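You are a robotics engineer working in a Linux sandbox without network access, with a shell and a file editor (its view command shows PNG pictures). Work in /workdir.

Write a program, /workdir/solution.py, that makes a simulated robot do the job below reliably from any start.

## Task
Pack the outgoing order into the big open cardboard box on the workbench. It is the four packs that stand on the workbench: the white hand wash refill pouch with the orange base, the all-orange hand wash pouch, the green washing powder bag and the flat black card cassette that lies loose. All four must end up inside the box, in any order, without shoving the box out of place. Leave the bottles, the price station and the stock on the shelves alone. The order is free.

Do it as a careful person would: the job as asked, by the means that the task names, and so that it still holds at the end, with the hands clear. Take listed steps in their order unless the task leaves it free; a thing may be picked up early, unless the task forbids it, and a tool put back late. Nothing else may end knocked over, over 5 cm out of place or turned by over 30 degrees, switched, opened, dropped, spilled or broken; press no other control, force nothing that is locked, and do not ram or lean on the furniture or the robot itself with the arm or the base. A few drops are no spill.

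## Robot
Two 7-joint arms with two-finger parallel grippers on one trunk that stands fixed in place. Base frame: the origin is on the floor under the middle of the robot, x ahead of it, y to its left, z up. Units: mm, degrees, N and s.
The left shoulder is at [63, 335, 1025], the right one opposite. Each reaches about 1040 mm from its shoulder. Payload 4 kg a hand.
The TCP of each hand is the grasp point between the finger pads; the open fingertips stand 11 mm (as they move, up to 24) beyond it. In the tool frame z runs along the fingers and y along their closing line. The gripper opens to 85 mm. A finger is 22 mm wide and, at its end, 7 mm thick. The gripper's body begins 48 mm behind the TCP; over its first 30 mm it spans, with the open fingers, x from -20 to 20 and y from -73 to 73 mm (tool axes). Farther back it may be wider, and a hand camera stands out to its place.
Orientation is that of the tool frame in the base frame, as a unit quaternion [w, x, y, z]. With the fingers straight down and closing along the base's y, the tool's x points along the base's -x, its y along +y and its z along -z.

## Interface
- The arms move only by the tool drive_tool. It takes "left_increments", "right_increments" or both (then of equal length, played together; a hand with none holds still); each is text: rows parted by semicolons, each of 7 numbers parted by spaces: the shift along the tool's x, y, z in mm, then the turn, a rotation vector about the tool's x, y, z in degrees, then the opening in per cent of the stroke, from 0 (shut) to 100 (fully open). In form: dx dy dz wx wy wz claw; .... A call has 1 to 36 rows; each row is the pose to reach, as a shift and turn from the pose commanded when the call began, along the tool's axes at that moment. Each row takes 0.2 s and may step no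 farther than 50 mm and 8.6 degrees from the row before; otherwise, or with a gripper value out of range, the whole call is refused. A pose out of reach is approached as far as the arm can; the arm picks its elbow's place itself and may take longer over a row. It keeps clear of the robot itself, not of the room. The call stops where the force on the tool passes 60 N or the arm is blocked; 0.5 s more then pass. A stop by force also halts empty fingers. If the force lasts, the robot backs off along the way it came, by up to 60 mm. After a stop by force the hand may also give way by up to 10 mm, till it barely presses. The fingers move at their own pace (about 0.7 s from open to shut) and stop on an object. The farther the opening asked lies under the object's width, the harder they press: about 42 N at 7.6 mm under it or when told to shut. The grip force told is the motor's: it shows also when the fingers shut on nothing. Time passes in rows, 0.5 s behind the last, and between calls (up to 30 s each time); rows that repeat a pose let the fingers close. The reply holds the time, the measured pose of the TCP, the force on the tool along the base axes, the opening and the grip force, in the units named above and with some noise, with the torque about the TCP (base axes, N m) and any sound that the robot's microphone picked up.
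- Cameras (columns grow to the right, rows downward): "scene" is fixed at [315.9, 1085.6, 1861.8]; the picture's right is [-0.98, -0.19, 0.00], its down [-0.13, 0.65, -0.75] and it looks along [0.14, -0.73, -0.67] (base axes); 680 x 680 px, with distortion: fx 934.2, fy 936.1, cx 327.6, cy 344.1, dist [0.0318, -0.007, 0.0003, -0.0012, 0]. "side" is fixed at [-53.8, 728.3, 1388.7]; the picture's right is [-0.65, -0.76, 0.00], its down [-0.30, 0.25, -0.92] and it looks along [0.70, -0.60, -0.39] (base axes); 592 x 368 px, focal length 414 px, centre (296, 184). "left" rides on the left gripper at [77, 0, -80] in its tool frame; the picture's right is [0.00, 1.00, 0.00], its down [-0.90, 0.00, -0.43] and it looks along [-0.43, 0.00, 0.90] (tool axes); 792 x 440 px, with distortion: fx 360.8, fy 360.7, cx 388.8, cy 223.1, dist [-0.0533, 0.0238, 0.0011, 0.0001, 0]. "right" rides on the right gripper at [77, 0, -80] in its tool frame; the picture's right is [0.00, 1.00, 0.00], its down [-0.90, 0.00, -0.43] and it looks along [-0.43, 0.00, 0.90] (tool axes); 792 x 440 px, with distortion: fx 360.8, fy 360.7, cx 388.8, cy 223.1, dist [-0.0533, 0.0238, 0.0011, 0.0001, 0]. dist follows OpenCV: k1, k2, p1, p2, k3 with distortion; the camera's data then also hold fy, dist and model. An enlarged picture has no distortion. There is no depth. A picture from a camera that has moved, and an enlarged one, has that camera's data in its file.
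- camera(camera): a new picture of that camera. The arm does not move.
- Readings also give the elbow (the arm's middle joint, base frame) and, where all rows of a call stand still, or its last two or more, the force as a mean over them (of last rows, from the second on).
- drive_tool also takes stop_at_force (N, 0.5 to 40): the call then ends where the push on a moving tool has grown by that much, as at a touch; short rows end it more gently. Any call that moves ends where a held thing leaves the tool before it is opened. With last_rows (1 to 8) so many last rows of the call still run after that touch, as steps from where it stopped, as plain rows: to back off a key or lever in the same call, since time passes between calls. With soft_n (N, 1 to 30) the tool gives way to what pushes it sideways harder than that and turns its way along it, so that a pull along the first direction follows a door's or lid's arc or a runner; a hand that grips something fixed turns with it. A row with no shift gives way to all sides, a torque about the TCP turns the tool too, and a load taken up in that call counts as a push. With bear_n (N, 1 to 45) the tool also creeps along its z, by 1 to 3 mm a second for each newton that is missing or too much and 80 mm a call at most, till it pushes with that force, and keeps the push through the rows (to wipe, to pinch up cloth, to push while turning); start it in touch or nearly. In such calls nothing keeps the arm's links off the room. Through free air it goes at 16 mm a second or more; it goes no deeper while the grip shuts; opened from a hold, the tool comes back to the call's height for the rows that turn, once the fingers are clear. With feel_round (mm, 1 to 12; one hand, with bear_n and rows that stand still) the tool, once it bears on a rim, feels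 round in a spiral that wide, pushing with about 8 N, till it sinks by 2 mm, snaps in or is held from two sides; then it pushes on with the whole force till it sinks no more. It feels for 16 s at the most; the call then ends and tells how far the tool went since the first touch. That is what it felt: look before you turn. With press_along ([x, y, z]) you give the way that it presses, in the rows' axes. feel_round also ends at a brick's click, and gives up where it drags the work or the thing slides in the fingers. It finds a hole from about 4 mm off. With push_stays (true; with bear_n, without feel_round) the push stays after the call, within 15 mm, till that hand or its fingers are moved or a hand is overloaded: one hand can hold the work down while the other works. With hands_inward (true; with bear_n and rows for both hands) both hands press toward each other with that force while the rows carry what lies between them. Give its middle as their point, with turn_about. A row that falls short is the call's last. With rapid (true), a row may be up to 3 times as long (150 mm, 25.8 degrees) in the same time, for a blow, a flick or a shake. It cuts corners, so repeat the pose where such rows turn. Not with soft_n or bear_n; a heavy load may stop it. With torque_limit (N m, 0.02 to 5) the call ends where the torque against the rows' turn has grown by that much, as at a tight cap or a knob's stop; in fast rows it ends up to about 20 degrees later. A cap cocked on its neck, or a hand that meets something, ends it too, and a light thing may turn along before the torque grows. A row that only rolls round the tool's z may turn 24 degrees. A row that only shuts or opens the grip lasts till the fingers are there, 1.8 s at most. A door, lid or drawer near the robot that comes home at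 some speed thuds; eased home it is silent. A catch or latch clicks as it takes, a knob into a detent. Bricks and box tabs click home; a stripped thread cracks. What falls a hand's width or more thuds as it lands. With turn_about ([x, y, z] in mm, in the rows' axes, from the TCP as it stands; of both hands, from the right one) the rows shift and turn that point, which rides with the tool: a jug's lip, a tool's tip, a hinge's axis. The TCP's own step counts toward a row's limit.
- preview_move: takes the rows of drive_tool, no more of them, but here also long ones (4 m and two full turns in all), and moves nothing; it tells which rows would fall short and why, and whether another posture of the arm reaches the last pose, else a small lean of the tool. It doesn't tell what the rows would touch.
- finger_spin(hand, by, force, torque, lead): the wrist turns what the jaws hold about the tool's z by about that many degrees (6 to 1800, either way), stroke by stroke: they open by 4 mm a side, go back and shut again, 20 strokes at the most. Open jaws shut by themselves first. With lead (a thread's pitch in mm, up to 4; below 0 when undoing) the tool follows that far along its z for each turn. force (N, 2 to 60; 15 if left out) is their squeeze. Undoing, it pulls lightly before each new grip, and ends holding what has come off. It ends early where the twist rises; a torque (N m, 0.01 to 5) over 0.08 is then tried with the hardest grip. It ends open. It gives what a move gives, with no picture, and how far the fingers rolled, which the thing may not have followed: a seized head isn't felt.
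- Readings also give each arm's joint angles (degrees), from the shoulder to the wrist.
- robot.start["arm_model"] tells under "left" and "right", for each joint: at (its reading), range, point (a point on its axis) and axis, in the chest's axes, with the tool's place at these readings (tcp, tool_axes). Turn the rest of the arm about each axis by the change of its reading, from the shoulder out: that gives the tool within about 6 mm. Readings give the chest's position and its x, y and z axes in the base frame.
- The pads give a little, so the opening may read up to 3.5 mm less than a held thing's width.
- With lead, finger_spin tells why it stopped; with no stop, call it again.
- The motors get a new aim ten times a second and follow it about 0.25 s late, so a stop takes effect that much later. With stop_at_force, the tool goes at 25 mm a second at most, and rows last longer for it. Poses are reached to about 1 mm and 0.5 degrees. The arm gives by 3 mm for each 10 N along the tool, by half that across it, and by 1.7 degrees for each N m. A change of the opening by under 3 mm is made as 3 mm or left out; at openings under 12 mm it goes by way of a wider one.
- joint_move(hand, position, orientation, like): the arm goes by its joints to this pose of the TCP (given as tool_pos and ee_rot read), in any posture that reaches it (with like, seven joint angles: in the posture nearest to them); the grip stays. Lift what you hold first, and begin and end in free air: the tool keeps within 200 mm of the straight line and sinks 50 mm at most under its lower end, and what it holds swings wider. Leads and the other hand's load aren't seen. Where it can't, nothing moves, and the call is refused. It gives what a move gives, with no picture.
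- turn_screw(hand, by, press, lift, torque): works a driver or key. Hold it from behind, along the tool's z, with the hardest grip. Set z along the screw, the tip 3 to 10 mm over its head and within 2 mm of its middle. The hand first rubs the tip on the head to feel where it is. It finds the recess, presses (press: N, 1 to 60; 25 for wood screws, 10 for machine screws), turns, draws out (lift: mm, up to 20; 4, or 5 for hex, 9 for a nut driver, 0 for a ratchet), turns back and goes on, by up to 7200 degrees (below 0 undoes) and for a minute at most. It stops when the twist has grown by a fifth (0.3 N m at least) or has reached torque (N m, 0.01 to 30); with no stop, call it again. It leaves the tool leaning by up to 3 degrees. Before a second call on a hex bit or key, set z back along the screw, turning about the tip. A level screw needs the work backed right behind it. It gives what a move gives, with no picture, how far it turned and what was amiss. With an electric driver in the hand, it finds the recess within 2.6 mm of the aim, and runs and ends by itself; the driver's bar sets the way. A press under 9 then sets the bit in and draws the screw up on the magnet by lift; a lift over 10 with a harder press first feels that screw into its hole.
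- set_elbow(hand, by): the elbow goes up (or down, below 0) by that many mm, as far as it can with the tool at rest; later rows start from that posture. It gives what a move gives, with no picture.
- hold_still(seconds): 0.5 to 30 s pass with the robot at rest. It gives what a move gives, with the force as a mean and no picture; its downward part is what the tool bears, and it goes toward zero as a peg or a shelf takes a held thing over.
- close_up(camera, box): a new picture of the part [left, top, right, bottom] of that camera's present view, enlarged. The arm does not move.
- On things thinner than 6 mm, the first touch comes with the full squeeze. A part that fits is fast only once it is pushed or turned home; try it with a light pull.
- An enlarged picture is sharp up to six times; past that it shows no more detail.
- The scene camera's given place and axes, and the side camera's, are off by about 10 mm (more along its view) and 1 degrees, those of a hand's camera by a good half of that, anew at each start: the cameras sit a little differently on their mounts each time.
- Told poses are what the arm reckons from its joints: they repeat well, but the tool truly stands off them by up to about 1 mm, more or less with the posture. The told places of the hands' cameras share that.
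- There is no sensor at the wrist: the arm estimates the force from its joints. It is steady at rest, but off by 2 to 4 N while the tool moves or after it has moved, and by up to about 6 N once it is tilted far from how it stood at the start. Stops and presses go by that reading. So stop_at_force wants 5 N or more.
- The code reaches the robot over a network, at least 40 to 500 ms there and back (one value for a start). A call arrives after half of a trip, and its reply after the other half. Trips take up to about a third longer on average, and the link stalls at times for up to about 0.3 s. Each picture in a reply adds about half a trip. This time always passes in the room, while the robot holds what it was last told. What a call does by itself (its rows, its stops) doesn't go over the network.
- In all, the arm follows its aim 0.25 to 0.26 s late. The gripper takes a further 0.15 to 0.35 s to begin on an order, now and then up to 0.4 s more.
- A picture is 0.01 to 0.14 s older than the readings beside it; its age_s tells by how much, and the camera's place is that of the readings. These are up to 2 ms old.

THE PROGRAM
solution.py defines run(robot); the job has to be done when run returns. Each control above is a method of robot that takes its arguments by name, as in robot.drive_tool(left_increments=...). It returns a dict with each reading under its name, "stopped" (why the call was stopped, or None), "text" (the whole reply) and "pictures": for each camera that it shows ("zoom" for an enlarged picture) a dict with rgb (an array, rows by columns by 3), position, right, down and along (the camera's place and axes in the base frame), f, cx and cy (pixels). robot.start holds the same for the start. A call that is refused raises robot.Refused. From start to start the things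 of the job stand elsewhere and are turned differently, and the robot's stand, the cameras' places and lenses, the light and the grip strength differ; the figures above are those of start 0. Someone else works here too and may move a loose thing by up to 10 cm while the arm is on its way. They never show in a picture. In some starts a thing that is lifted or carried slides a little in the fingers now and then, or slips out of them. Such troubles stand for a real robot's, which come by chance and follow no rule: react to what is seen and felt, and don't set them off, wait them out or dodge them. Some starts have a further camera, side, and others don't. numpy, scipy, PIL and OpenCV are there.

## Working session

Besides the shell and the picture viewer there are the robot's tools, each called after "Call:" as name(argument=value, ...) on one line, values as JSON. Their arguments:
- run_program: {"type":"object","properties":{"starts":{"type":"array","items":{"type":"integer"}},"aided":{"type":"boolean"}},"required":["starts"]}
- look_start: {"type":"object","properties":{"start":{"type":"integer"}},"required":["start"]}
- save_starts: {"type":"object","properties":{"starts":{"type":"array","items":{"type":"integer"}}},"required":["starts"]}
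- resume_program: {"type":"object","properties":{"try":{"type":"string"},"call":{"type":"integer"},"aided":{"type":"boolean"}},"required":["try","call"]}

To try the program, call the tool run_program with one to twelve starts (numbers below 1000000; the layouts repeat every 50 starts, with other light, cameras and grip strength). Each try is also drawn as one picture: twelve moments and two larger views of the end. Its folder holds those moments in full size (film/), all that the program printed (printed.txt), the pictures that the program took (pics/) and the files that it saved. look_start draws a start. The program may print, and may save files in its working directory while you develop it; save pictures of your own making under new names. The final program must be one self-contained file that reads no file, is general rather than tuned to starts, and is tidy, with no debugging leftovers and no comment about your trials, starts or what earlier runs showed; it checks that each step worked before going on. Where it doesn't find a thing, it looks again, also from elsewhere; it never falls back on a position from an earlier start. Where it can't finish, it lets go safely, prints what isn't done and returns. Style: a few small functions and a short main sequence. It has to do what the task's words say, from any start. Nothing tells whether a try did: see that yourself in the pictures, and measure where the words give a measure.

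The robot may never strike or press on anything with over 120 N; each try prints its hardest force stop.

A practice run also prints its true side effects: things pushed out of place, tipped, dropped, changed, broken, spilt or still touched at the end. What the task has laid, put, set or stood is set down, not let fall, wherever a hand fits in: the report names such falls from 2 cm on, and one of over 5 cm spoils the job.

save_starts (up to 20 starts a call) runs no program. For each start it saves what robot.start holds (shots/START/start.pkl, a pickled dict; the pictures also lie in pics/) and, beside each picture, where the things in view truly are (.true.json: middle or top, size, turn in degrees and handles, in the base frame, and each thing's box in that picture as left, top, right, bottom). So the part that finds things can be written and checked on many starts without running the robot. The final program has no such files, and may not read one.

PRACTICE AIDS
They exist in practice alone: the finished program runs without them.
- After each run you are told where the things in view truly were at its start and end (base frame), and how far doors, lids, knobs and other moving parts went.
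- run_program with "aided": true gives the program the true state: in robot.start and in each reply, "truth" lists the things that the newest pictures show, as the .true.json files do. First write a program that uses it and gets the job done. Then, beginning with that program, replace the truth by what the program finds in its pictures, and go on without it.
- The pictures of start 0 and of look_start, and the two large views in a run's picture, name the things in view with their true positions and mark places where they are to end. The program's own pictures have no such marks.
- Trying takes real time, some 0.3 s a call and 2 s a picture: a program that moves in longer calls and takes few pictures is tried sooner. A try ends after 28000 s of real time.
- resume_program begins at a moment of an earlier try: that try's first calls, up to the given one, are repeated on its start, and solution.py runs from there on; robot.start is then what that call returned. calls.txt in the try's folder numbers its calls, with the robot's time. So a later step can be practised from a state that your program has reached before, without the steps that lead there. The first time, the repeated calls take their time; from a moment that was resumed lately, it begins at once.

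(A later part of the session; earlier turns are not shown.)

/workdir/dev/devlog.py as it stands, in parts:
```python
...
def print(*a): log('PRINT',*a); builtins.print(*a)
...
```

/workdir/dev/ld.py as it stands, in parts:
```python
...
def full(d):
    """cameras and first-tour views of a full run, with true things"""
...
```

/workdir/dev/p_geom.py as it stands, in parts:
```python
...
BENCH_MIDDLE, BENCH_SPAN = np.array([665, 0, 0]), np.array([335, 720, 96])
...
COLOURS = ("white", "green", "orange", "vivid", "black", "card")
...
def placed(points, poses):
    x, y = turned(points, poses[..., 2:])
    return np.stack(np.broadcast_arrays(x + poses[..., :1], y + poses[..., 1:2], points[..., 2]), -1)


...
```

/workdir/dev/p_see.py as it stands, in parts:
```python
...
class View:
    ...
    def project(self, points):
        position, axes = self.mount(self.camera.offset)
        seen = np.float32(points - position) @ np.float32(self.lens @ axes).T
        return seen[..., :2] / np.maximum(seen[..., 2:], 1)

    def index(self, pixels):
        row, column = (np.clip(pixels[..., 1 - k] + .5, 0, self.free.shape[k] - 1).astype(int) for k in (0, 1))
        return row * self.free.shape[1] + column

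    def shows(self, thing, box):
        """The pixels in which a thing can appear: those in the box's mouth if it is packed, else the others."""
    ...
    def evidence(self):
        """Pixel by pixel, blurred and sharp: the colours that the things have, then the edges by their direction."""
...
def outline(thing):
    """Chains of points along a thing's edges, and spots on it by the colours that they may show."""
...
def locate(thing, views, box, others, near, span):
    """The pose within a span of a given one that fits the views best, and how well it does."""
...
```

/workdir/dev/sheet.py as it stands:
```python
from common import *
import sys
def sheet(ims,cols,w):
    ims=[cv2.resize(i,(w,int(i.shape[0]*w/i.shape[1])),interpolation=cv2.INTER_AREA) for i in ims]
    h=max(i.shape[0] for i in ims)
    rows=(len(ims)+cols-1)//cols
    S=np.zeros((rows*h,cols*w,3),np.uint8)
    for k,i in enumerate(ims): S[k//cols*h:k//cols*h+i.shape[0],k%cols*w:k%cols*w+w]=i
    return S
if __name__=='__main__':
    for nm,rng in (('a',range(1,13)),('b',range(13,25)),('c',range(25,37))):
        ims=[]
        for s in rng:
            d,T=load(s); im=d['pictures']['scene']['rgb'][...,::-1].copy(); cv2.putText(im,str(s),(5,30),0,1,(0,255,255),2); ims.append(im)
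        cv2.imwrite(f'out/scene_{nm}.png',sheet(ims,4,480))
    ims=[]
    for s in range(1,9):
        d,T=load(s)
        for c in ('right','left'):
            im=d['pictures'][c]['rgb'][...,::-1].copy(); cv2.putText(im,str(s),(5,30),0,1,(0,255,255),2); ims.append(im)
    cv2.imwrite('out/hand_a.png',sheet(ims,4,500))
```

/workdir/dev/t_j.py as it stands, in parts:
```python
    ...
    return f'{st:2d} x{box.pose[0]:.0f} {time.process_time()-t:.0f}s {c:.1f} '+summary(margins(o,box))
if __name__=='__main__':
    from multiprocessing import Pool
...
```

```bash
cd /workdir/dev; python sm.py 067; grep -E "carry|lower|let_go|PLAN|WAY|CARRY" ../runs/067_start114/log.txt | cut -c1-260 | head -70
```

```text
067_start114 T C3.4 c3.7 c2.7 ✓ G1.9 g2.8 SNAG26 ✓ P8.2/12s W1.4 w1.0 ✓ O2.4 o1.6 ✓ sw19 c:3.1/1,3.1/1,3.4/2,3.3/1 g:1.1/2,1.2/10,1.1/10 w:0.5/9,0.6/26 o:0.8/5
067_start115 T P10.0/33s C3.7 c3.8 c3.3 ✓ P8.5/22s G2.5 g1.8 ✓ P7.9/12s W1.5 w0.8 ✓ P10.2/7s O2.4 o0.9 ✓ sw41 c:3.3/2,3.2/1,3.8/2,3.6/2 g:1.7/2,2.3/3,2.4/3 w:1.0/7,0.8/44 o:0.8/2
067_start116 T C3.6 c4.1 c3.0 ✓ G2.8 g2.0 ✓ W1.4 w0.8 ✓ O2.4 o1.2 ✓ sw32 c:3.1/1,3.0/1,2.9/2,2.9/1 g:1.0/3,1.1/11,1.1/5 w:0.9/4,0.9/2 o:0.8/5
067_start117 T C3.4 c3.7 c2.2 ✓ G1.8 g2.5 ✓ W1.4 w0.8 ✓ O2.1 o1.0 ✓ sw13 c:3.0/1,3.0/2,3.1/1,3.1/2 g:0.9/2,0.9/8,1.0/2 w:1.2/4,1.2/4 o:0.7/1
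067_start118 T S:white0.56[1.0, 1.0, -1.0] P6.4/24s C3.8 c3.9 c2.8 STOP@carryt=99(slip) CARRY cassette✗ T S:orange0.46[-0.0, 3.0, -3.0] P5.9/18s C3.8 c3.8 c3.1 ✓ P5.7/10s G1.9 g2.0 ✓ P5.6/7s W0.7!v33[219.0, 205.0, -80.0] W0.6!v35[211.0, 206.0, -80.0] TAKE white✗ T P5.6/7s W1.3 w0.9 ✓ O2.2 o1.7 ✓ sw30 c:3.4/1,3.3/1,3.1/5,3.0/5 g:1.7/6,2.0/4,2.1/2 w:1.0/6,0.8/6 o:0.7/5
067_start138 T P30.0/36s C3.2 c2.9 c1.0!v12[-47.0, 16.0, -0.0] TAKE cassette✗ P30.0/36s W1.7 w1.0 ✓ P29.6/21s C3.2 TAKE cassette✗ P29.6/25s C3.2 c2.8 c1.4 ✓ P30.3/15s O2.1 o1.8 ✓ P29.6/8s G2.3 g1.8 ✓ sw25 w:1.2/19,1.7/6,1.5/10,1.8/3 c:2.6/2,3.2/2,1.9/4 o:0.9/10,1.0/5 g:1.0/5
PLAN 3.0 2s ['cassette', 'green', 'white', 'orange'] [  1.  16.  -1.  -3.   0.   0.  84. -34.  28.  -0.  -0.  -2.   0.   0.]
WAY [411 216 784 -90  16   0] [ 753  223 1054   18   17    0] [754 223 789  18  16   0] [754 223 789  18  16   0] gf 32.2
    carry t=105 l [ 410.4  216.1 1054.7  -89.9   16.6    0.3] err=[-0.5 -0.4  0.4] F=[ 0.   1.8 -2. ] w=74.1 j=[  3   7  -1 100 -17  72  91] sw=1 ext=-1:-1 uvz=[-1  0 -9] box=[724.0, 135.0]-85.0 
    carry t=110 l [ 753.6  221.9 1054.4   18.4   16.9   -0.1] err=[ 0.2 -1.2  0.2] F=[-1.2  1.1 -2.2] w=74.1 j=[ 20  48  25  35 -12  84 -24] sw=-19 ext=-1:-1 uvz=[-1  0 -9] box=[724.0, 135.0]-85.0 
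    lower t=120 l [753.2 223.3 828.8  18.3  16.4   0. ] err=[-0.5  0.2 -0.2] F=[-0.3  0.6 -1.9] w=74.1 j=[ 23  56  23  63 -14  50 -22] sw=-18 ext=-1:-1 uvz=[ -1   0 -12] box=[724.0, 135.0]-85.0 
    lower t=123 l [753.9 222.1 792.8  18.2  16.1  -0. ] err=[ 0.2 -1.  11.8] F=[ 0.2  0.6 -1.8] w=74.1 j=[ 22  59  22  63 -15  47 -22] sw=-18 ext=-2:-2 uvz=[ -2   0 -12] box=[724.0, 135.0]-85.0 STOP row 8 (left hand): the force on the tool changed by as much
    lower t=125 l [754.9 223.2 792.6  18.7  16.3  -0. ] err=[ 1.2  0.1 11.6] F=[-1.1 -0.3 -0.4] w=74.1 j=[ 22  59  23  63 -15  46 -22] sw=-18 ext=-2:-2 uvz=[ -2   0 -12] box=[724.0, 135.0]-85.0 STOP row 3 (left hand): the force on the tool changed by as much
    let_go t=126 l [754.  223.4 792.9  18.8  16.3  -0. ] err=[-0.9  0.2  0.3] F=[-0.1  0.5  0.2] w=85.2 j=[ 22  59  23  64 -15  46 -22] sw=-18 ext=-1:-1 uvz=[ -1   0 -12] box=[724.0, 135.0]-85.0 
    let_go t=129 l [ 752.5  222.6 1053.8   18.2   16.5   -0.1] err=[-0.9 -0.5 -0.4] F=[-1.   0.  -1.6] w=85.2 j=[ 19  48  24  35 -11  84 -24] sw=-18 ext=1:1 uvz=[   1    0 -273] box=[724.0, 135.0]-85.0 
CARRY cassette -> True
PLAN 3.0 0s ['green', 'white', 'orange'] [ 10.  16.  18.  -2.  43.  10. -12.  31.  -4.  -2.  -1.  -7.  35.   5.]
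WAY [808 468 935  87  16 -17] [ 664  135 1208  -22   19    0] [698 124 942 -22  14   0] [698 124 942 -22  14   0] gf 22.8
    carry t=178 l [ 759.5  460.4 1207.4   86.4   17.8  -26.9] err=[-0.6 -0.5 -0. ] F=[ -0.3   0.9 -10. ] w=7.2 j=[ -4  40   2  26  12  85 -83] sw=1 ext=-74:77 uvz=[  0 -12 -70] box=[724.0, 135.0]-85.0 
    carry t=184 l [ 665.4  134.3 1207.4  -22.2   19.1    0.2] err=[ 1.5 -0.3 -0.9] F=[-0.8  1.3 -9.5] w=6.9 j=[ 13  38 -18  26  12  98   1] sw=16 ext=-77:77 uvz=[  5   4 -73] box=[724.0, 135.0]-85.0 
    lower t=188 l [697.6 125.3 982.2 -22.3  13.9   0.3] err=[0.  1.7 0.1] F=[-0.8  1.2 -8.5] w=7.2 j=[  9  44 -19  56  14  68  -3] sw=16 ext=-74:76 uvz=[ -2   4 -74] box=[724.0, 135.0]-85.0 
    lower t=190 l [697.8 122.7 961.9 -22.3  13.7  -0.1] err=[ 0.2 -0.9 27.8] F=[-0.5 -1.5 -1.7] w=6.9 j=[  9  45 -19  58  14  65  -3] sw=15 ext=-73:74 uvz=[ -2   7 -72] box=[724.0, 135.0]-85.0 STOP row 6 (left hand): the force on the tool changed by as much
    let_go t=193 l [697.6 121.8 962.  -22.3  13.7   0.1] err=[-0.2 -0.9  0.1] F=[-1.5 -0.5 -2.5] w=54.9 j=[  9  45 -19  58  15  65  -4] sw=15 ext=-75:81 uvz=[ -1  -1 -78] box=[724.0, 135.0]-85.0 
    let_go t=195 l [697.8 126.1 971.7 -22.3  13.5   0.2] err=[ 0.2  2.7 -5.2] F=[-0.7  0.2 -6.1] w=54.3 j=[  9  45 -19  57  14  66  -3] sw=15 ext=-76:80 uvz=[ -1  -2 -84] box=[724.0, 135.0]-85.0 
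    let_go t=198 l [697.3 122.  963.3 -22.2  13.6  -0.3] err=[-0.5 -0.7  1.4] F=[-1.2 -1.  -2.1] w=54.9 j=[  9  45 -19  58  14  65  -3] sw=15 ext=-74:81 uvz=[ -1   0 -79] box=[724.0, 135.0]-85.0 
    let_go t=200 l [697.7 120.1 950.3 -22.6  14.1  -0.6] err=[-0.1 -2.6  4.4] F=[-2.2 -3.6  3.3] w=55.5 j=[  9  46 -19  60  14  62  -3] sw=15 ext=-73:81 uvz=[ -2   2 -72] box=[724.0, 135.0]-85.0 
    let_go t=202 l [698.2 125.5 957.8 -22.5  13.4  -0.1] err=[ 0.4  2.8 -4.1] F=[-1.8 -0.4 -2.4] w=54.9 j=[  9  46 -19  58  14  65  -3] sw=15 ext=-74:82 uvz=[  0   3 -74] box=[725.0, 135.0]-85.0 
    let_go t=203 l [698.1 125.3 958.2 -22.1  13.5   0.3] err=[-0.1 -0.2  0.4] F=[-0.9 -1.2 -2.4] w=74.7 j=[  9  45 -18  58  14  65  -3] sw=15 ext=-75:80 uvz=[ -1  -3 -79] box=[725.0, 135.0]-85.0 
    let_go t=205 l [697.5 123.6 961.3 -22.2  13.7   0.1] err=[-0.6 -1.7  3.1] F=[-1.9 -2.8  1.2] w=55.5 j=[  9  45 -19  58  14  65  -3] sw=15 ext=-71:81 uvz=[  0   3 -82] box=[725.0, 135.0]-85.0 
    let_go t=206 l [697.9 125.6 973.7 -22.5  13.7   0. ] err=[ 0.3  2.2 -3.2] F=[-0.8 -0.4 -2.2] w=54.9 j=[  9  45 -19  57  14  67  -2] sw=15 ext=-65:76 uvz=[  2   8 -88] box=[725.0, 135.0]-85.0 
    let_go t=210 l [697.4 124.5 990.5 -22.6  13.8   0.1] err=[ 1.3  0.4 -1.4] F=[-0.9  0.5 -7.6] w=54.3 j=[  9  44 -19  55  14  69  -2] sw=15 ext=-74:80 uvz=[  -1    2 -100] box=[725.0, 135.0]-85.0 
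    let_go t=214 l [696.5 121.3 966.  -22.1  13.4  -0.5] err=[-1.3 -1.4  4.1] F=[-1.2 -0.1  3.5] w=55.5 j=[  9  45 -19  57  13  66  -3] sw=15 ext=-77:79 uvz=[ -4  -6 -89] box=[725.0, 135.0]-85.0 
    let_go t=217 l [698.9 121.3 951.4 -22.2  14.3  -0.5] err=[ 1.1 -1.4  5.5] F=[-2.1 -3.1  9. ] w=56.1 j=[  9  45 -18  60  14  62  -3] sw=15 ext=-78:74 uvz=[ -6  -8 -77] box=[725.0, 135.0]-85.0 
    let_go t=218 l [697.4 124.2 956.  -22.2  13.3   0. ] err=[-0.4  1.5 -5.9] F=[-2.2 -1.   3.6] w=55.5 j=[  9  45 -18  59  14  64  -3] sw=15 ext=-79:75 uvz=[ -6  -8 -80] box=[725.0, 135.0]-85.0 
    let_go t=220 l [696.6 122.9 958.2 -22.4  13.9   0.1] err=[-0.8 -1.3  2.2] F=[-3.  -1.8  5.4] w=1.5 j=[  9  45 -18  59  14  64  -3] sw=15 ext=-75:74 uvz=[ -5   7 -81] box=[725.0, 135.0]-85.0 
    let_go t=224 l [695.9 120.3 959.3 -22.4  13.9  -0. ] err=[-0.7 -2.6  1.1] F=[-1.   1.3 -4.4] w=55.2 j=[ 10  45 -18  59  14  64  -3] sw=15 ext=-79:75 uvz=[ -6  -5 -81] box=[725.0, 135.0]-85.0 
    let_go t=226 l [699.6 128.6 968.9 -22.2  13.    0.7] err=[ 2.   5.2 -8. ] F=[-1.1  1.6 -8.2] w=54.9 j=[ 10  45 -18  56  14  67  -2] sw=15 ext=-81:75 uvz=[ -5  -9 -86] box=[725.0, 135.0]-85.0 
    let_go t=230 l [696.9 122.8 963.8 -22.4  13.7  -0.2] err=[-0.9  0.1  1.9] F=[-1.9  0.8 -4.3] w=55.2 j=[  9  45 -18  58  13  65  -3] sw=15 ext=-81:74 uvz=[ -5  -8 -85] box=[725.0, 135.0]-85.0 
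    let_go t=232 l [698.1 119.3 952.8 -22.6  14.2  -0.9] err=[ 0.3 -3.4  6.9] F=[-1.4 -1.5  7.1] w=56.4 j=[  9  45 -18  59  13  63  -3] sw=15 ext=-79:73 uvz=[ -7  -9 -79] box=[725.0, 135.0]-85.0 
    let_go t=233 l [697.4 124.  957.9 -22.2  13.5  -0.2] err=[-0.4  1.3 -4. ] F=[-2.5 -2.   2.4] w=56.1 j=[  9  45 -18  58  13  65  -3] sw=14 ext=-80:73 uvz=[ -7 -11 -82] box=[725.0, 135.0]-85.0 
    let_go t=235 l [697.3 126.2 955.2 -22.2  13.1   0.5] err=[-0.1  2.2 -2.7] F=[-2.  -0.1 -0.7] w=75.3 j=[ 10  45 -17  58  14  65  -3] sw=14 ext=-82:73 uvz=[ -7 -17 -78] box=[725.0, 135.0]-85.0 
    let_go t=236 l [697.6 125.1 957.6 -22.1  13.    0.4] err=[ 0.3 -1.1  2.4] F=[-2.1 -1.4  3.2] w=55.5 j=[ 10  46 -17  58  14  65  -3] sw=14 ext=-79:73 uvz=[ -8 -12 -81] box=[725.0, 135.0]-85.0 
    let_go t=238 l [699.9 122.2 982.7 -22.1  14.3   0.3] err=[ 2.3 -1.2  5.8] F=[-0.9 -0.4  3.4] w=55.2 j=[ 10  44 -18  56  13  67  -3] sw=14 ext=-52:108 uvz=[  21  -17 -110] box=[725.0, 135.0]-85.0 
    let_go t=243 l [696.9 123.5 990.7 -22.6  13.8   0.2] err=[ 0.8 -0.6 -1.2] F=[-0.7 -0.1 -1.2] w=55.2 j=[ 10  44 -18  55  13  69  -2] sw=15 ext=-61:95 uvz=[  17  -14 -117] box=[725.0, 135.0]-85.0 
    let_go t=246 l [ 693.4  124.5 1007.2  -22.1   14.1   -0.3] err=[-0.5 -0.3  0.3] F=[0.1 0.9 0.2] w=55.2 j=[ 10  43 -18  54  12  71  -2] sw=14 ext=-58:98 uvz=[  20  -15 -133] box=[725.0, 135.0]-85.0 
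    let_go t=250 l [ 692.1  125.9 1022.1  -22.7   14.9    0.1] err=[0.4 0.3 0.2] F=[-0.7  1.  -0.8] w=55.2 j=[ 10  42 -18  54  12  71  -2] sw=14 ext=-56:100 uvz=[  22  -17 -148] box=[725.0, 135.0]-85.0 
    let_go t=253 l [ 688.8  126.  1037.4  -22.1   15.     0.1] err=[-0.6 -0.3  0.5] F=[0.2 0.9 0.6] w=55.2 j=[ 10  41 -18  52  12  73  -2] sw=14 ext=-53:103 uvz=[  25  -16 -163] box=[725.0, 135.0]-85.0 
    let_go t=257 l [ 663.6  134.8 1208.2  -22.5   18.8    0.5] err=[-0.3  0.2 -0.1] F=[-0.7  1.   0. ] w=55.2 j=[ 13  38 -17  26  12  98   1] sw=16 ext=-26:130 uvz=[  52  -14 -334] box=[725.0, 135.0]-85.0 
CARRY green -> True
PLAN 8.2 12s ['white', 'orange'] [-12.  38.  -5.   8. -17.   2.  79.  84.  35.  -2.  -0.  38.   8.  15.]
WAY [ 619 -248  956   21   38    1] [ 630  205 1231   78   47   -8] [ 641  210 1001   78   35    0] [641 210 963  78  35   0] gf 27.5
    carry t=312 r [ 636.  -246.3 1228.    21.    39.5    0.7] err=[ 0.4 -1.1  0.5] F=[-1.7 -1.7 -8. ] w=1.5 j=[  2  11   0  74 -15  58  23] sw=-0 ext=-55:64 uvz=[  0  -2 -89] box=[725.0, 135.0]-85.0 
    carry t=318 r [ 631.5  205.5 1233.7   77.7   47.8   -8.5] err=[1.1 0.2 2.4] F=[-0.6 -0.1 -8. ] w=1.5 j=[ 29  45 -18  25 -12  70  44] sw=-18 ext=-59:76 uvz=[ 13  -5 -88] box=[725.0, 135.0]-85.0 
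    lower t=322 r [ 640.9  210.1 1040.8   77.5   35.4   -0. ] err=[-0.3  0.  -0.4] F=[-0.9 -0.6 -7.6] w=1.5 j=[ 30  55 -16  32 -10  67  43] sw=-16 ext=-58:64 uvz=[  4  -2 -89] box=[725.0, 135.0]-85.0 
    lower t=326 r [641.3 210.4 973.   77.9  35.9  -0.1] err=[ 0.1  0.3 18.3] F=[-0.6  0.8 -3.2] w=1.5 j=[ 29  56 -16  44 -13  56  48] sw=-15 ext=-59:60 uvz=[  0  -1 -95] box=[725.0, 135.0]-85.0 STOP row 12 (right hand): the force on the tool changed by as mu
    let_go t=328 r [644.3 209.  975.2  77.9  36.   -0.3] err=[ 3.  -1.4  2.2] F=[2.5 0.1 0.3] w=54.3 j=[ 28  55 -16  43 -13  56  48] sw=-15 ext=-63:59 uvz=[ -1   9 -98] box=[718.0, 139.0]-83.0 
    let_go t=330 r [638.  212.1 984.8  77.9  35.4   0.6] err=[-3.3  1.8 -3.2] F=[-1.2 -0.1  0.6] w=54.9 j=[ 29  55 -15  41 -13  58  47] sw=-15 ext=-64:59 uvz=[  -2    1 -108] box=[718.0, 139.0]-83.0 
    let_go t=334 r [ 641.7  210.7 1002.6   77.8   35.5    0.1] err=[ 0.5  0.4 -0.4] F=[-1.2  1.1 -0.7] w=54.9 j=[ 29  55 -15  38 -13  61  46] sw=-15 ext=-64:59 uvz=[  -2    4 -126] box=[718.0, 139.0]-83.0 
    let_go t=337 r [ 640.5  210.3 1017.8   77.8   35.6   -0.4] err=[-0.7  0.1 -0.2] F=[-0.1  0.5 -0.3] w=54.9 j=[ 30  54 -15  37 -12  62  46] sw=-15 ext=-63:60 uvz=[  -1    3 -141] box=[718.0, 139.0]-83.0 
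    let_go t=340 r [ 641.1  209.4 1033.3   77.9   35.4    0.1] err=[-0.1 -0.7  0.3] F=[-0.8 -0.1 -0.5] w=54.9 j=[ 30  55 -15  33 -12  66  44] sw=-15 ext=-62:61 uvz=[   0    4 -156] box=[718.0, 139.0]-83.0 
    let_go t=344 r [ 640.7  210.7 1048.1   77.9   35.5   -0.4] err=[-0.1  0.8  0.1] F=[-1.  -0.1  0.3] w=54.9 j=[ 30  55 -14  31 -12  68  44] sw=-15 ext=-63:60 uvz=[  -1    3 -171] box=[718.0, 139.0]-83.0 
    let_go t=348 r [ 630.5  204.1 1231.6   77.9   47.4   -7.9] err=[ 0.1 -1.2  0.3] F=[-1.2 -0.6  0.1] w=54.9 j=[ 29  45 -17  24 -14  71  44] sw=-17 ext=-55:68 uvz=[   7   -5 -355] box=[718.0, 139.0]-83.0 
CARRY white -> True
PLAN 2.0 1s ['orange'] [   5.   22.  -13.    4.    2.   -8. -112.   53.  -51.   -3.    0.    5.   18.   16.]
WAY [ 449 -349  945   42   22    9] [ 661   10 1219  -21   29   12] [679  25 957 -21  19   0] [679  25 952 -21  19   0] gf 27.2
    carry t=400 r [ 447.7 -351.9 1218.4   41.9   17.2   14.5] err=[-1.2 -0.8  0.1] F=[-0.9 -0.4 -7.8] w=1.5 j=[-22  12  -2  66 -22 106  54] sw=-2 ext=-66:64 uvz=[ -3   4 -70] box=[718.0, 139.0]-83.0 
    carry t=405 r [ 661.8    9.5 1218.2  -20.8   29.3   12.1] err=[ 0.7 -0.4 -0.9] F=[-0.6  0.  -7.2] w=1.5 j=[ 38  40   3  24  16  90 -57] sw=-0 ext=-70:78 uvz=[ 12   3 -68] box=[718.0, 139.0]-83.0 
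    lower t=409 r [679.1  26.1 996.8 -20.6  19.4   0.5] err=[ 0.3  0.8 -0.2] F=[ 0.  -1.3 -6.9] w=1.5 j=[ 37  53   2  34  14  81 -58] sw=-0 ext=-63:55 uvz=[  3  -4 -70] box=[718.0, 139.0]-83.0 
    lower t=413 r [678.6  24.6 947.5 -20.6  19.5   0.4] err=[-0.2 -0.7  3.9] F=[-1.4 -0.7 -2.7] w=1.5 j=[ 38  53   3  43  15  73 -60] sw=1 ext=-65:52 uvz=[  0  -4 -70] box=[718.0, 139.0]-83.0 STOP row 9 (right hand): the force on the tool changed by as muc
    let_go t=415 r [678.3  24.5 948.1 -20.7  19.4   0.6] err=[-0.3 -0.1  0.6] F=[-1.1 -1.2 -0.2] w=55.5 j=[ 37  53   2  43  14  73 -60] sw=1 ext=-66:67 uvz=[  2 -14 -71] box=[718.0, 139.0]-83.0 
    let_go t=417 r [678.2  25.5 961.1 -20.7  19.5   0.1] err=[-0.5  0.7 -1.4] F=[-0.7 -1.9 -0.1] w=55.5 j=[ 38  54   3  41  14  75 -59] sw=1 ext=-65:67 uvz=[  2 -16 -84] box=[718.0, 139.0]-83.0 
    let_go t=421 r [679.3  24.6 977.7 -20.1  19.3   0.5] err=[ 0.6 -0.4  0.2] F=[ 0.3 -1.4 -0.1] w=55.5 j=[ 37  53   2  39  14  77 -58] sw=0 ext=-67:65 uvz=[  -1  -17 -101] box=[718.0, 139.0]-83.0 
    let_go t=424 r [678.2  25.5 992.1 -20.6  19.3   0.5] err=[-0.6  0.3 -0.4] F=[-0.9 -1.3 -0.3] w=55.5 j=[ 37  53   2  36  14  80 -58] sw=0 ext=-66:67 uvz=[   1  -17 -115] box=[718.0, 139.0]-83.0 
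    let_go t=428 r [ 678.2   24.7 1007.5  -20.7   19.8    0.8] err=[0.2 0.2 0. ] F=[-0.6 -1.  -1.5] w=55.5 j=[ 37  52   3  34  14  82 -57] sw=1 ext=-66:66 uvz=[   1  -17 -130] box=[718.0, 139.0]-83.0 
    let_go t=431 r [ 677.4   23.8 1022.8  -20.5   21.     1.7] err=[0.6 0.3 0.3] F=[-0.5 -1.5 -0.9] w=55.5 j=[ 38  50   3  36  14  81 -58] sw=1 ext=-66:67 uvz=[   1  -15 -146] box=[718.0, 139.0]-83.0 
    let_go t=435 r [ 661.2    9.4 1218.9  -20.5   29.3   12.4] err=[ 0.1 -0.5 -0.2] F=[-1.  -1.1  0. ] w=55.5 j=[ 38  40   4  24  15  89 -56] sw=1 ext=-55:77 uvz=[  11    4 -342] box=[718.0, 139.0]-83.0 
```

```bash
cd /workdir/dev; grep -E "loc|TOUR|TAKE|CARRY" ../runs/067_start118/log.txt | grep -v " IN " | cut -c1-200
```

```text
TOUR
  loc v8 box n=10 [851.1  45.7 -34.6] s=1.05 was None err [ 0.6 -2.4  0.4] z880
  loc v8 cassette n=10 [584.6 404.8 -91.9] s=2.28 was None err [ 0.2 -1.4  1.1] z775
  loc v8 green n=10 [803.5 360.6  -5.8] s=1.06 was None err [-0.3 -2.4 -0.8] z870
  loc v8 orange n=10 [ 484.7 -152.9  -95.8] s=0.93 was None err [-0.7 -3.4 -1.8] z872
  loc v8 white n=10 [ 485.5 -148.8   84.4] s=0.69 was None err [212.7 208.5 -85.6] z872
  loc v8 white n=10 [ 673.5 -380.4  -10.9] s=0.56 was None err [ 1.4  0.8 -0.9] z872
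  loc v10 cassette n=2 [587.1 403.6 -92.6] s=3.80 was [584.6 404.8 -91.9] err [1.3 1.2 0.4] z775
  loc v11 cassette n=1 [587.  407.2 -92.7] s=3.89 was [587.1 403.6 -92.6] err [-2.2  0.9  0.3] z775
  loc v12 cassette n=1 [587.4 407.9 -92.8] s=2.75 was [587.  407.2 -92.7] err [-3.   1.3  0.2] z775
TAKE cassette -> True
CARRY cassette -> False
TOUR
  loc v20 box n=8 [849.7  47.3 -35.1] s=1.11 was [851.1  45.7 -34.6] err [-1.5 -1.9 -0.1] z880
  loc v20 cassette n=8 [587.9 403.3 -94.2] s=1.93 was None err [ 0.7 -0.   0.8] z775
  loc v20 green n=8 [803.5 360.5  -5.5] s=1.21 was None err [-0.3 -2.6 -0.5] z870
  loc v20 white n=8 [ 891.9 -557.9  -90.1] s=0.56 was None err [176.5 220.3 -80.1] z872
  loc v20 orange n=8 [ 485.  -154.1   83.2] s=0.46 was None err [-0.5  3.  -2.8] z872
  loc v22 cassette n=2 [589.4 402.3 -94.8] s=3.75 was [587.9 403.3 -94.2] err [1.6 1.5 0.2] z775
  loc v23 cassette n=1 [589.5 405.6 -94.9] s=3.78 was [589.4 402.3 -94.8] err [-1.7  1.3  0.1] z775
  loc v24 cassette n=1 [589.8 406.6 -94.7] s=3.07 was [589.5 405.6 -94.9] err [-2.8  1.6  0.3] z775
TAKE cassette -> True
CARRY cassette -> True
  loc v26 box n=2 [850.8  42.9 -34.6] s=1.33 was [849.7  47.3 -35.1] err [ 1.9 -4.9  0.4] z880
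  loc v28 green n=2 [805.6 359.   -5.5] s=1.95 was [803.5 360.5  -5.5] err [ 2.  -3.8 -0.5] z870
  loc v29 green n=1 [808.3 358.2  -5.6] s=1.96 was [805.6 359.   -5.5] err [ 4.8 -4.3 -0.6] z870
TAKE green -> True
CARRY green -> True
  loc v31 box n=2 [851.   43.4 -34.7] s=1.25 was [850.8  42.9 -34.6] err [ 1.7 -4.3  0.3] z880
  loc v33 white n=2 [ 878.  -599.7  -89.8] s=0.70 was [ 891.9 -557.9  -90.1] err [219.3 205.3 -79.8] z872
  loc v35 white n=2 [ 878.5 -591.7  -89.9] s=0.61 was [ 891.9 -557.9  -90.1] err [211.1 206.2 -79.9] z872
TAKE white -> False
TOUR
  loc v43 box n=8 [850.9  46.6 -34.7] s=1.09 was [851.   43.4 -34.7] err [-0.2 -1.8  0.3] z880
  loc v43 white n=8 [ 486.3 -149.3   82.6] s=0.83 was None err [206.  213.8 -87.4] z872
  loc v43 orange n=8 [ 485.9 -153.4   83.7] s=0.94 was None err [ 0.3  2.1 -2.3] z872
  loc v43 white n=8 [ 673.6 -381.1  -12.7] s=0.73 was None err [ 1.6  0.3 -2.7] z872
  loc v45 white n=2 [ 670.6 -380.6  -12.6] s=1.28 was [ 673.6 -381.1  -12.7] err [-1.5  0.  -2.6] z872
  loc v46 white n=1 [ 666.6 -379.    -9.7] s=0.94 was [ 670.6 -380.6  -12.6] err [-5.7  1.1  0.3] z872
TAKE white -> True
CARRY white -> True
  loc v48 box n=2 [847.2  46.7 -34.3] s=1.22 was [850.9  46.6 -34.7] err [-3.3 -3.8  0.7] z880
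  loc v50 orange n=2 [ 484.9 -151.8   84.4] s=2.24 was [ 485.9 -153.4   83.7] err [ 1.9  3.4 -1.6] z872
  loc v51 orange n=1 [ 483.4 -157.4   83. ] s=1.72 was [ 484.9 -151.8   84.4] err [-3.9  4.2 -3. ] z872
TAKE orange -> True
CARRY orange -> True
  loc v53 box n=2 [849.3  49.1 -34.9] s=1.23 was [847.2  46.7 -34.3] err [-2.9 -0.7  0.1] z880
```

View /workdir/runs/067_start118/film.png

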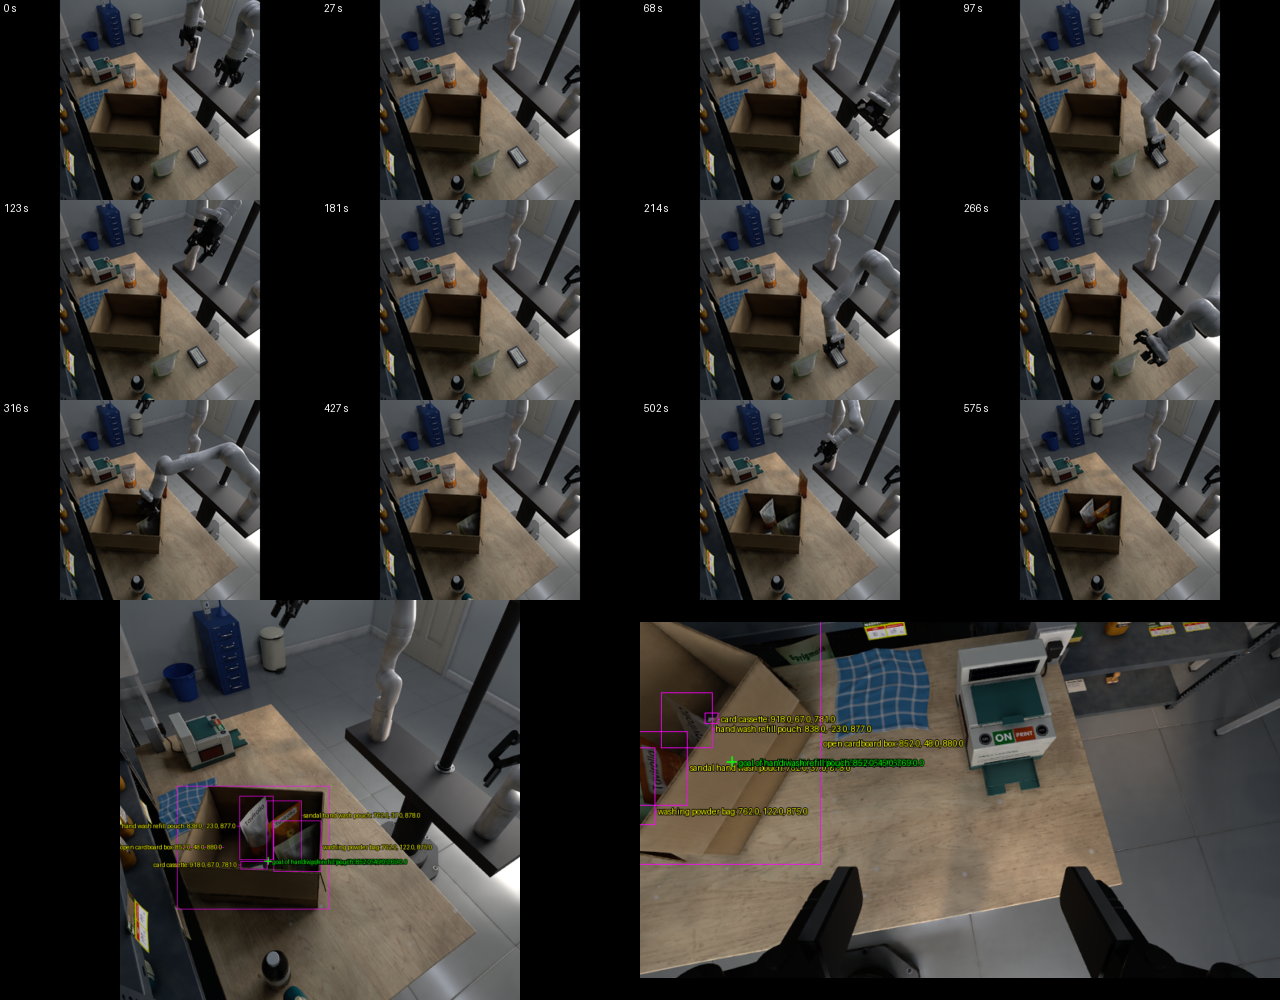

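```bash
cd /workdir/dev; cat vm.py; cat ld.py; export OMP_NUM_THREADS=1; python vm.py out/m118.png 3 528 ../runs/067_start118 13 14 15 16 17 18 19 20 32 33 44 45
```

```text
"""montage of logged views: vm.py out cols width run_dir n n n ..."""
import sys,glob
from common import *
from sheet import sheet
out,cols,w,d=sys.argv[1],int(sys.argv[2]),int(sys.argv[3]),sys.argv[4]
ims=[]
for n in sys.argv[5:]:
    f=glob.glob(f'/workdir/runs/{d}/v{int(n):03d}_*.pkl')[0]; im=rec(f)['pic']['rgb'][...,::-1].copy()
    cv2.putText(im,f.split('/')[-1][:-4],(5,22),0,0.7,(0,255,255),2); ims.append(im)
cv2.imwrite(out,sheet(ims,cols,w))
from common import *
import time,sys
for f in ('p_geom','p_plan','p_see'): exec(open(f'/workdir/dev/{f}.py').read())
def things():
    return {t.name:t for t in [Thing('box',(362,271,240),0,.75),Thing('cassette',(114,74,30),.2,1.5),Thing('green',(160,78,220),1.05,1.1),Thing('white',(125,72,225),.75,.8),Thing('orange',(135,74,225),.75,1.1)]}
def survey(d):
    cams={h:Camera() for h in SIDE}; rs=[rec(f'{d}/sv_{h}_{k}.pkl') for h in SIDE for k in range(4)]
    views=[View(r['pic'],cams[r['hand']]) for r in rs]; key='/workdir/dev/out/cam_'+d.split('/')[-1]+'.pkl'
    if os.path.exists(key):
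        for c,v in zip(cams.values(),pickle.load(open(key,'rb'))): c.offset,c.wood=v
    else:
        calibrate(views,list(cams.values())); pickle.dump([(c.offset,c.wood) for c in cams.values()],open(key,'wb'))
    return cams,views,rs[-1]
def perr(p,t):
    u,v=turned(p[:2]-t[:2],-t[2]); return np.array([u,v,wrap(p[2]-t[2],180)])
def things_true(st):
    d,T=load(st); th=things()
    for n,t in th.items():
        r=T[NAMES[n]]; t.pose=np.array([*r['centre'][:2],r.get('yaw',0)],float)
    return [th[n] for n in ('box','cassette','green','white','orange')]
def full(d):
    """cameras and first-tour views of a full run, with true things"""
    cams={h:Camera() for h in SIDE}; st=pickle.load(open(d+'/v000_start.pkl','rb'))
    rs=[rec(f) for f in sorted(glob.glob(d+'/v*_tour.pkl'))[:8]]
    views=[View(st[h]|{'rgb':cv2.imdecode(st[h]['rgb'],1)},cams[h]) for h in SIDE]+[View(r['pic'],cams[r['hand']]) for r in rs]
    key='/workdir/dev/out/cam2_'+d.split('/')[-1]+'.pkl'
    if os.path.exists(key):
        for c,v in zip(cams.values(),pickle.load(open(key,'rb'))): c.__dict__.update(v)
    else:
        calibrate(views,list(cams.values())); pickle.dump([c.__dict__ for c in cams.values()],open(key,'wb'))
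    T=things()
    for n,t in T.items(): t.pose=tp(rs[-1],n)
    return cams,views,T
def fulls(*runs): return sorted(os.path.dirname(f) for r in runs for f in glob.glob(f'/workdir/runs/{r}*/v008_tour.pkl'))
```

View /workdir/dev/out/m118.png

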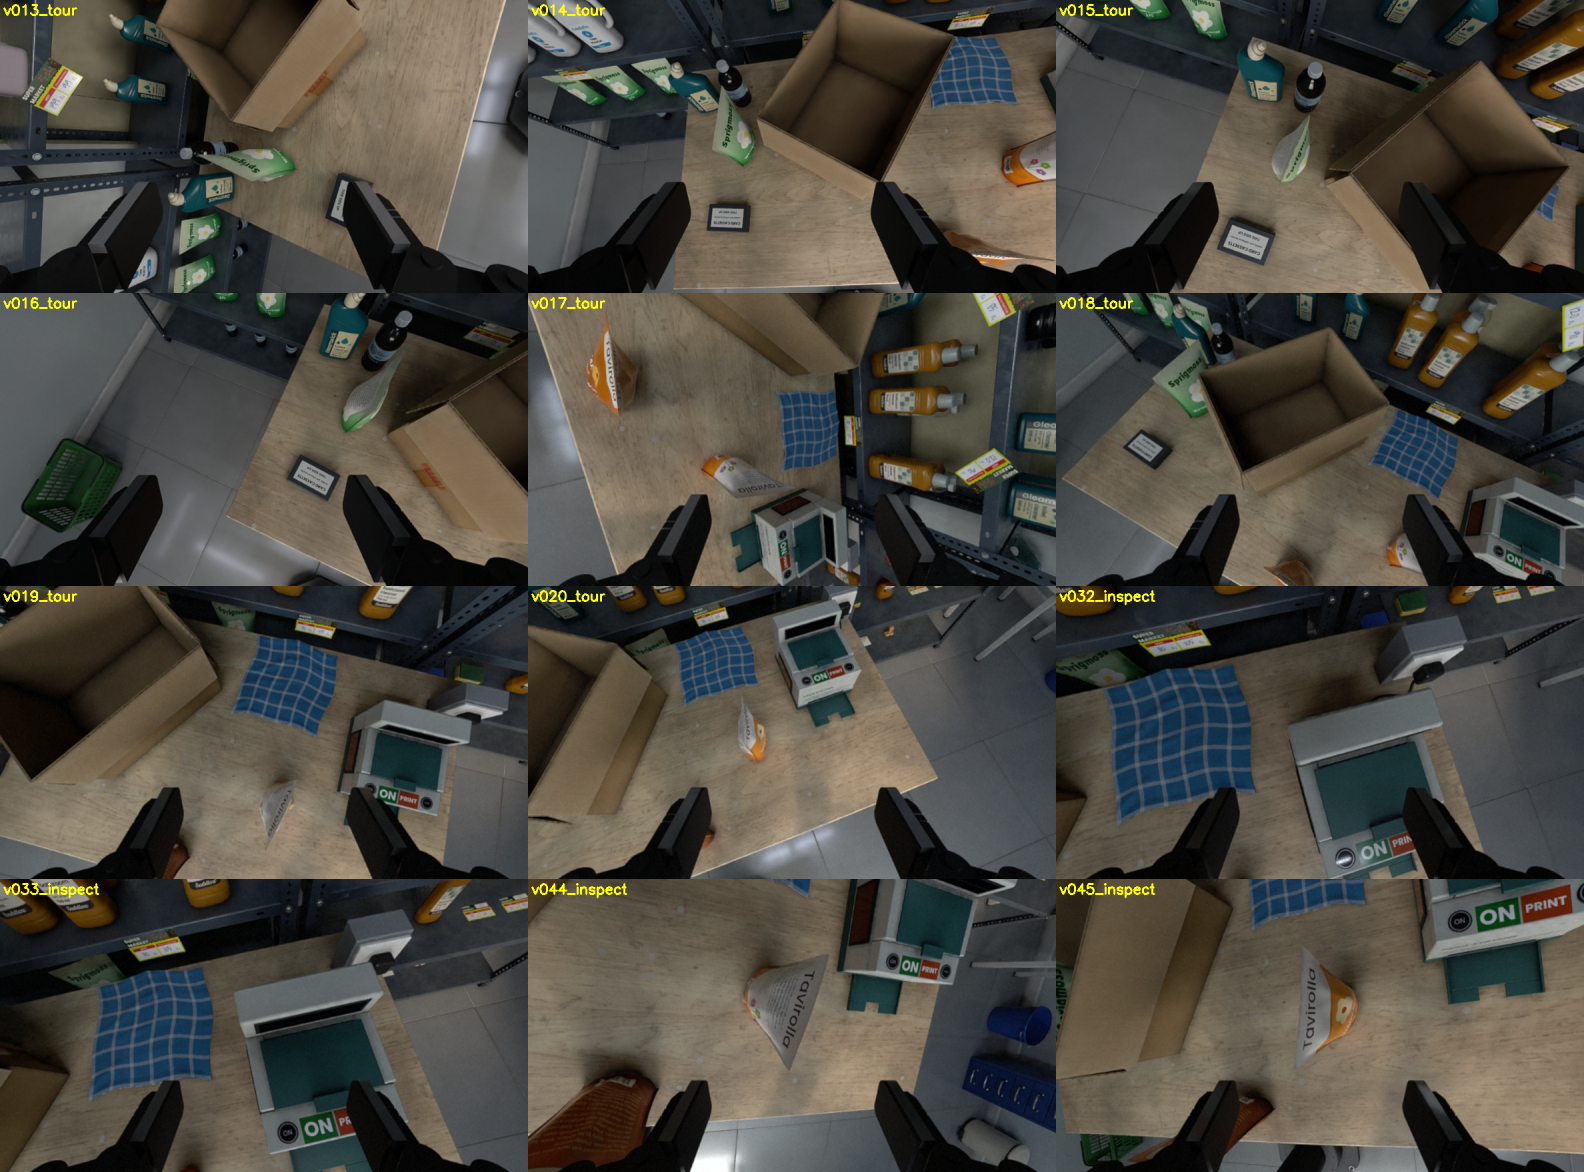

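```bash
cd /workdir/dev; cat common.py; ls ../runs | wc -l; ls -d ../runs/*/v008_tour.pkl | wc -l; grep -h "loc v.* white n=2" ../runs/0[3-6]*/log.txt | grep -v " IN " | sed -E 's/.* s=([0-9.]+) .*err (.*)/\1 \2/' | sort -n | head -20; echo; grep -H "loc v.* white n=\(8\|10\)" ../runs/0[3-6]*/log.txt | sed -E 's/.*runs.([^/]*).* (\[[^]]*\]) s=([0-9.]+) .*err (.*)/\3 \1 \2 \4/' | sort -n | head -40
```

```text
import pickle, json, glob, os, numpy as np, cv2
def load(s):
    d=pickle.load(open(f'/workdir/shots/{s}/start.pkl','rb'))
    T={}
    for f in glob.glob(f'/workdir/shots/{s}/pics/*.true.json'):
        for t in json.load(open(f))['things']: T[t['name']]=t
    return d,T
def starts(): return sorted(int(x) for x in os.listdir('/workdir/shots'))
from scipy.spatial.transform import Rotation as Rot
def proj(pic,P):
    P=np.asarray(P,float)-pic['position']
    x,y,z=P@pic['right'],P@pic['down'],P@pic['along']
    x,y=x/z,y/z
    if 'dist' in pic:
        k1,k2,p1,p2,k3=pic['dist']; r2=x*x+y*y; f=1+k1*r2+k2*r2*r2+k3*r2**3
        x,y=x*f+2*p1*x*y+p2*(r2+2*x*x),y*f+p1*(r2+2*y*y)+2*p2*x*y
    return np.stack([pic['cx']+pic['f']*x,pic['cy']+pic.get('fy',pic['f'])*y],-1)
def rectify(pic,o,u,v,nu,nv):
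    a,b=np.meshgrid(np.arange(nu),np.arange(nv))
    uv=proj(pic,np.array(o)+a[...,None]*np.array(u)+b[...,None]*np.array(v)).astype(np.float32)
    return cv2.remap(pic['rgb'],uv[...,0],uv[...,1],cv2.INTER_LINEAR)
NAMES={'cassette':'card cassette','white':'hand wash refill pouch','orange':'sandal hand wash pouch','green':'washing powder bag','box':'open cardboard box'}
np.set_printoptions(precision=2, suppress=True, linewidth=170)
def rec(f):
    d=pickle.load(open(f,'rb')); d['pic']['rgb']=cv2.imdecode(d['pic']['rgb'],1); return d
def tp(d,n):
    t=d['truth'][NAMES[n]]; return np.array([*t['centre'][:2],t.get('yaw',np.nan)],float)
def dirs(): return sorted(os.path.dirname(f) for f in glob.glob('/workdir/runs/*/sv_right_3.pkl'))
208
87
0.61 [211.1 206.2 -79.9] z872
0.70 [219.3 205.3 -79.8] z872
0.95 [-2.7 -5.4 -3.8] z872
0.97 [ 4.2 -3.8 -3. ] z872
1.03 [ 2.6 -2.7 -2.8] z872
1.04 [ 1.2 -0.5 -1.9] z872
1.04 [-1.1  0.3 -2.8] z872
1.10 [ 3.1 -4.6 -2.4] z872
1.11 [-0.6 -4.6 -2.6] z872
1.13 [-0.9  0.2 -1.4] z872
1.14 [-5.1  1.8 -1.6] z872
1.16 [ 2.6 -2.  -1.6] z872
1.19 [ 2.   1.8 -1.7] z872
1.19 [-0.5  2.1 -0.9] z872
1.22 [-3.9 -3.4 -2.6] z872
1.23 [ 0.4  5.3 -0.1] z872
1.27 [-4.6  3.2 -2.1] z872
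1.28 [-1.5  0.  -2.6] z872
1.29 [-5.4  0.9 -2.1] z872
1.30 [ 2.1 -2.3 -1.7] z872

0.42 045_start18 [ 670.6 -381.7  169.2] [ 1.2  1.  -0.8] z872
0.43 047_start18 [ 670.  -381.9  -10.8] [-1.8 -1.3 -0.8] z872
0.46 045_start18 [ 488.4 -145.    83.3] [212.8 210.  -86.7] z872
0.47 047_start18 [ 670.1 -381.1  167.5] [ 1.8  0.5 -2.5] z872
0.48 045_start18 [ 670.5 -381.3  167.6] [ 1.4  0.6 -2.4] z872
0.48 047_start18 [ 670.4 -381.1  -11.8] [-1.5 -0.4 -1.8] z872
0.49 047_start18 [ 488.2 -151.5   82.8] [204.6 211.2 -87.2] z872
0.51 045_start18 [ 669.3 -380.4  -12.7] [-2.8 -0.  -2.7] z872
0.54 045_start18 [ 668.9 -380.7  -12.4] [-3.1 -0.3 -2.4] z872
0.55 051_start18 [ 670.4 -381.   -12.3] [-1.6 -0.3 -2.3] z872
0.56 047_start18 [ 670.  -380.8  168.1] [ 2.   0.2 -1.9] z872
0.56 067_start118 [ 673.5 -380.4  -10.9] [ 1.4  0.8 -0.9] z872
0.56 067_start118 [ 891.9 -557.9  -90.1] [176.5 220.3 -80.1] z872
0.57 047_start18 [ 486.9 -148.6   83.6] [210.4 209.8 -86.4] z872
0.58 052_start20 [ 586.  -522.3   -2.2] [ 3.1 -3.2 -2.2] z872
0.60 045_start18 [ 486.8 -149.2   83.9] [210.8 208.8 -86.1] z872
0.67 030_start1 [ 779.9 -443.2   -4.7] [ 0.2 -3.2 -0.7] z872
0.68 066_start113 [ 510.8 -402.9  -60.3] [1.6 1.1 0.7] z872
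0.69 051_start18 [ 487.3 -147.9   83.9] [212.  208.6 -86.1] z872
0.69 067_start118 [ 485.5 -148.8   84.4] [212.7 208.5 -85.6] z872
0.70 031_start4 [ 525.1 -503.7   94.7] [ 3.2 -1.3  nan] z871
0.73 067_start118 [ 673.6 -381.1  -12.7] [ 1.6  0.3 -2.7] z872
0.74 052_start20 [ 766.8 -454.3   75. ] [ 109.9 -160.9   75. ] z872
0.75 058_start1 [ 776.  -443.7   -6.7] [-3.5 -4.1 -2.7] z872
0.77 045_start30 [ 778.9 -468.3  185.6] [ 1.4  3.2 -2.4] z872
0.78 052_start16 [ 719.9 -338.2  159.1] [ 2.4 -3.2 -0.9] z872
0.78 054_start27 [ 775.3 -369.    -6.2] [-1.4 -2.2 -2.2] z872
0.79 066_start113 [ 624.4 -209.8    4.9] [131.6 181.6  65.9] z872
0.80 045_start35 [ 825.3 -334.2  173.4] [ 0.8 -0.7 -0.6] z872
0.80 053_start27 [ 775.7 -368.7   -6.7] [-1.1 -1.9 -2.7] z872
0.81 045_start24 [ 596.6 -378.5  131.5] [ 3.8 -4.1 -2.5] z872
0.83 053_start27 [ 521.7 -560.1  160.8] [177.6 266.3 -15.2] z872
0.83 054_start27 [ 521.3 -559.6  -19.6] [-176.4 -267.1  -15.6] z872
0.83 062_start104 [ 521.3 -490.2  -81.4] [-1.9 -0.4 -2.4] z872
0.83 067_start118 [ 486.3 -149.3   82.6] [206.  213.8 -87.4] z872
0.84 057_start30 [ 779.4 -468.1    5.7] [-0.9 -3.  -2.3] z872
0.84 058_start30 [ 785.9 -467.9    5.3] [ 5.6 -3.5 -2.7] z872
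0.85 051_start35 [ 825.5 -334.1  173.2] [ 0.6 -0.9 -0.8] z872
0.85 058_start30 [ 778.4 -468.5    5.7] [-2.  -3.3 -2.3] z872
0.86 051_start13 [ 511.1 -400.8  118.5] [ 0.1 -2.5 -0.5] z872
```

```bash
cd /workdir/dev; cat > t_w.py <<'E'
from ld import *
def parts(thing,views,box,pose):
    chains, spots = outline(thing); res=[]
    for v in views:
        mask=v.shows(thing,box); maps=v.evidence[1]; row=[]
        for ch in chains:
            px=v.project(placed(ch,pose)); st=np.diff(px,axis=0); i=v.index(px[:-1]+st/2); dx,dy=st.T
            al=(maps[i,-2]*(dx*dx-dy*dy)+maps[i,-1]*2*dx*dy)/(dx*dx+dy*dy+4); row.append((al*mask[i]).sum()/mask[i].sum() if mask[i].any() else np.nan)
        for k,p in spots.items():
            i=v.index(v.project(placed(np.array(p,float),pose))); w=np.array([c in k for c in COLOURS],float)
            row.append(((maps[i,:-2]@w)*mask[i]).sum()/mask[i].sum() if mask[i].any() else np.nan)
        res.append(row)
    return np.array(res)
if __name__=='__main__':
  for d in sys.argv[1:]:
    cams,views,T=full('/workdir/runs/'+d); w=T['white']
    p,s=locate(w,views,T['box'],[],w.pose,(15,15,10)); print(d,p,s,[c.wood for c in cams.values()]); print(parts(w,views,T['box'],p))
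    p,s=locate(w,views,T['box'],[T[n] for n in T],BENCH_MIDDLE,BENCH_SPAN); print('false',p,s); print(parts(w,views,T['box'],p))
    ims=[]
    for v in views[1:2]+views[6:]:
        e=v.evidence[1].reshape(*v.free.shape,-1).astype(np.float32)
        ims+= [v.rgb[...,::-1].copy(), np.uint8(255*np.dstack([e[...,0],e[...,0]*.5+e[...,2]*.5,e[...,2]]))]
    from sheet import sheet
    cv2.imwrite('out/w.png',sheet(ims,2,700))
E
export OMP_NUM_THREADS=1; python t_w.py 067_start118
```

```text
067_start118 [ 673.47 -380.51  -11.  ] 0.5595468915053308 [array([0.3 , 0.04, 4.72], dtype=float32), array([0.26, 0.04, 4.67], dtype=float32)]
[[  nan   nan   nan   nan   nan  0.5 ]
 [  nan   nan   nan   nan   nan  1.  ]
 [  nan   nan   nan   nan   nan   nan]
 [ 1.21  1.22  2.73  1.    0.76  0.25]
 [  nan   nan   nan   nan   nan   nan]
 [  nan   nan   nan   nan   nan   nan]
 [ 0.56  0.34  0.91  0.91  1.    0.44]
 [ 1.14  1.37   nan  0.95   nan  0.91]
 [ 0.72  0.91  0.97  0.75  1.    0.02]
 [ 0.96  1.43 -0.16  0.89  1.    0.29]]
false [ 886.89 -581.6    91.02] 0.4242633014108048
[[  nan   nan   nan   nan   nan   nan]
 [  nan   nan   nan   nan   nan   nan]
 [  nan   nan   nan   nan   nan   nan]
 [  nan  0.21  1.2   1.    1.    0.5 ]
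 [  nan   nan   nan   nan   nan   nan]
 [  nan   nan   nan   nan   nan   nan]
 [  nan  2.24 -0.01   nan  0.45  0.5 ]
 [ 0.02  0.44  0.71  1.    1.    0.25]
 [ 0.01  0.31  0.16  1.    0.85  0.  ]
 [ 3.29  0.98 -0.01  1.    0.98  0.  ]]
```

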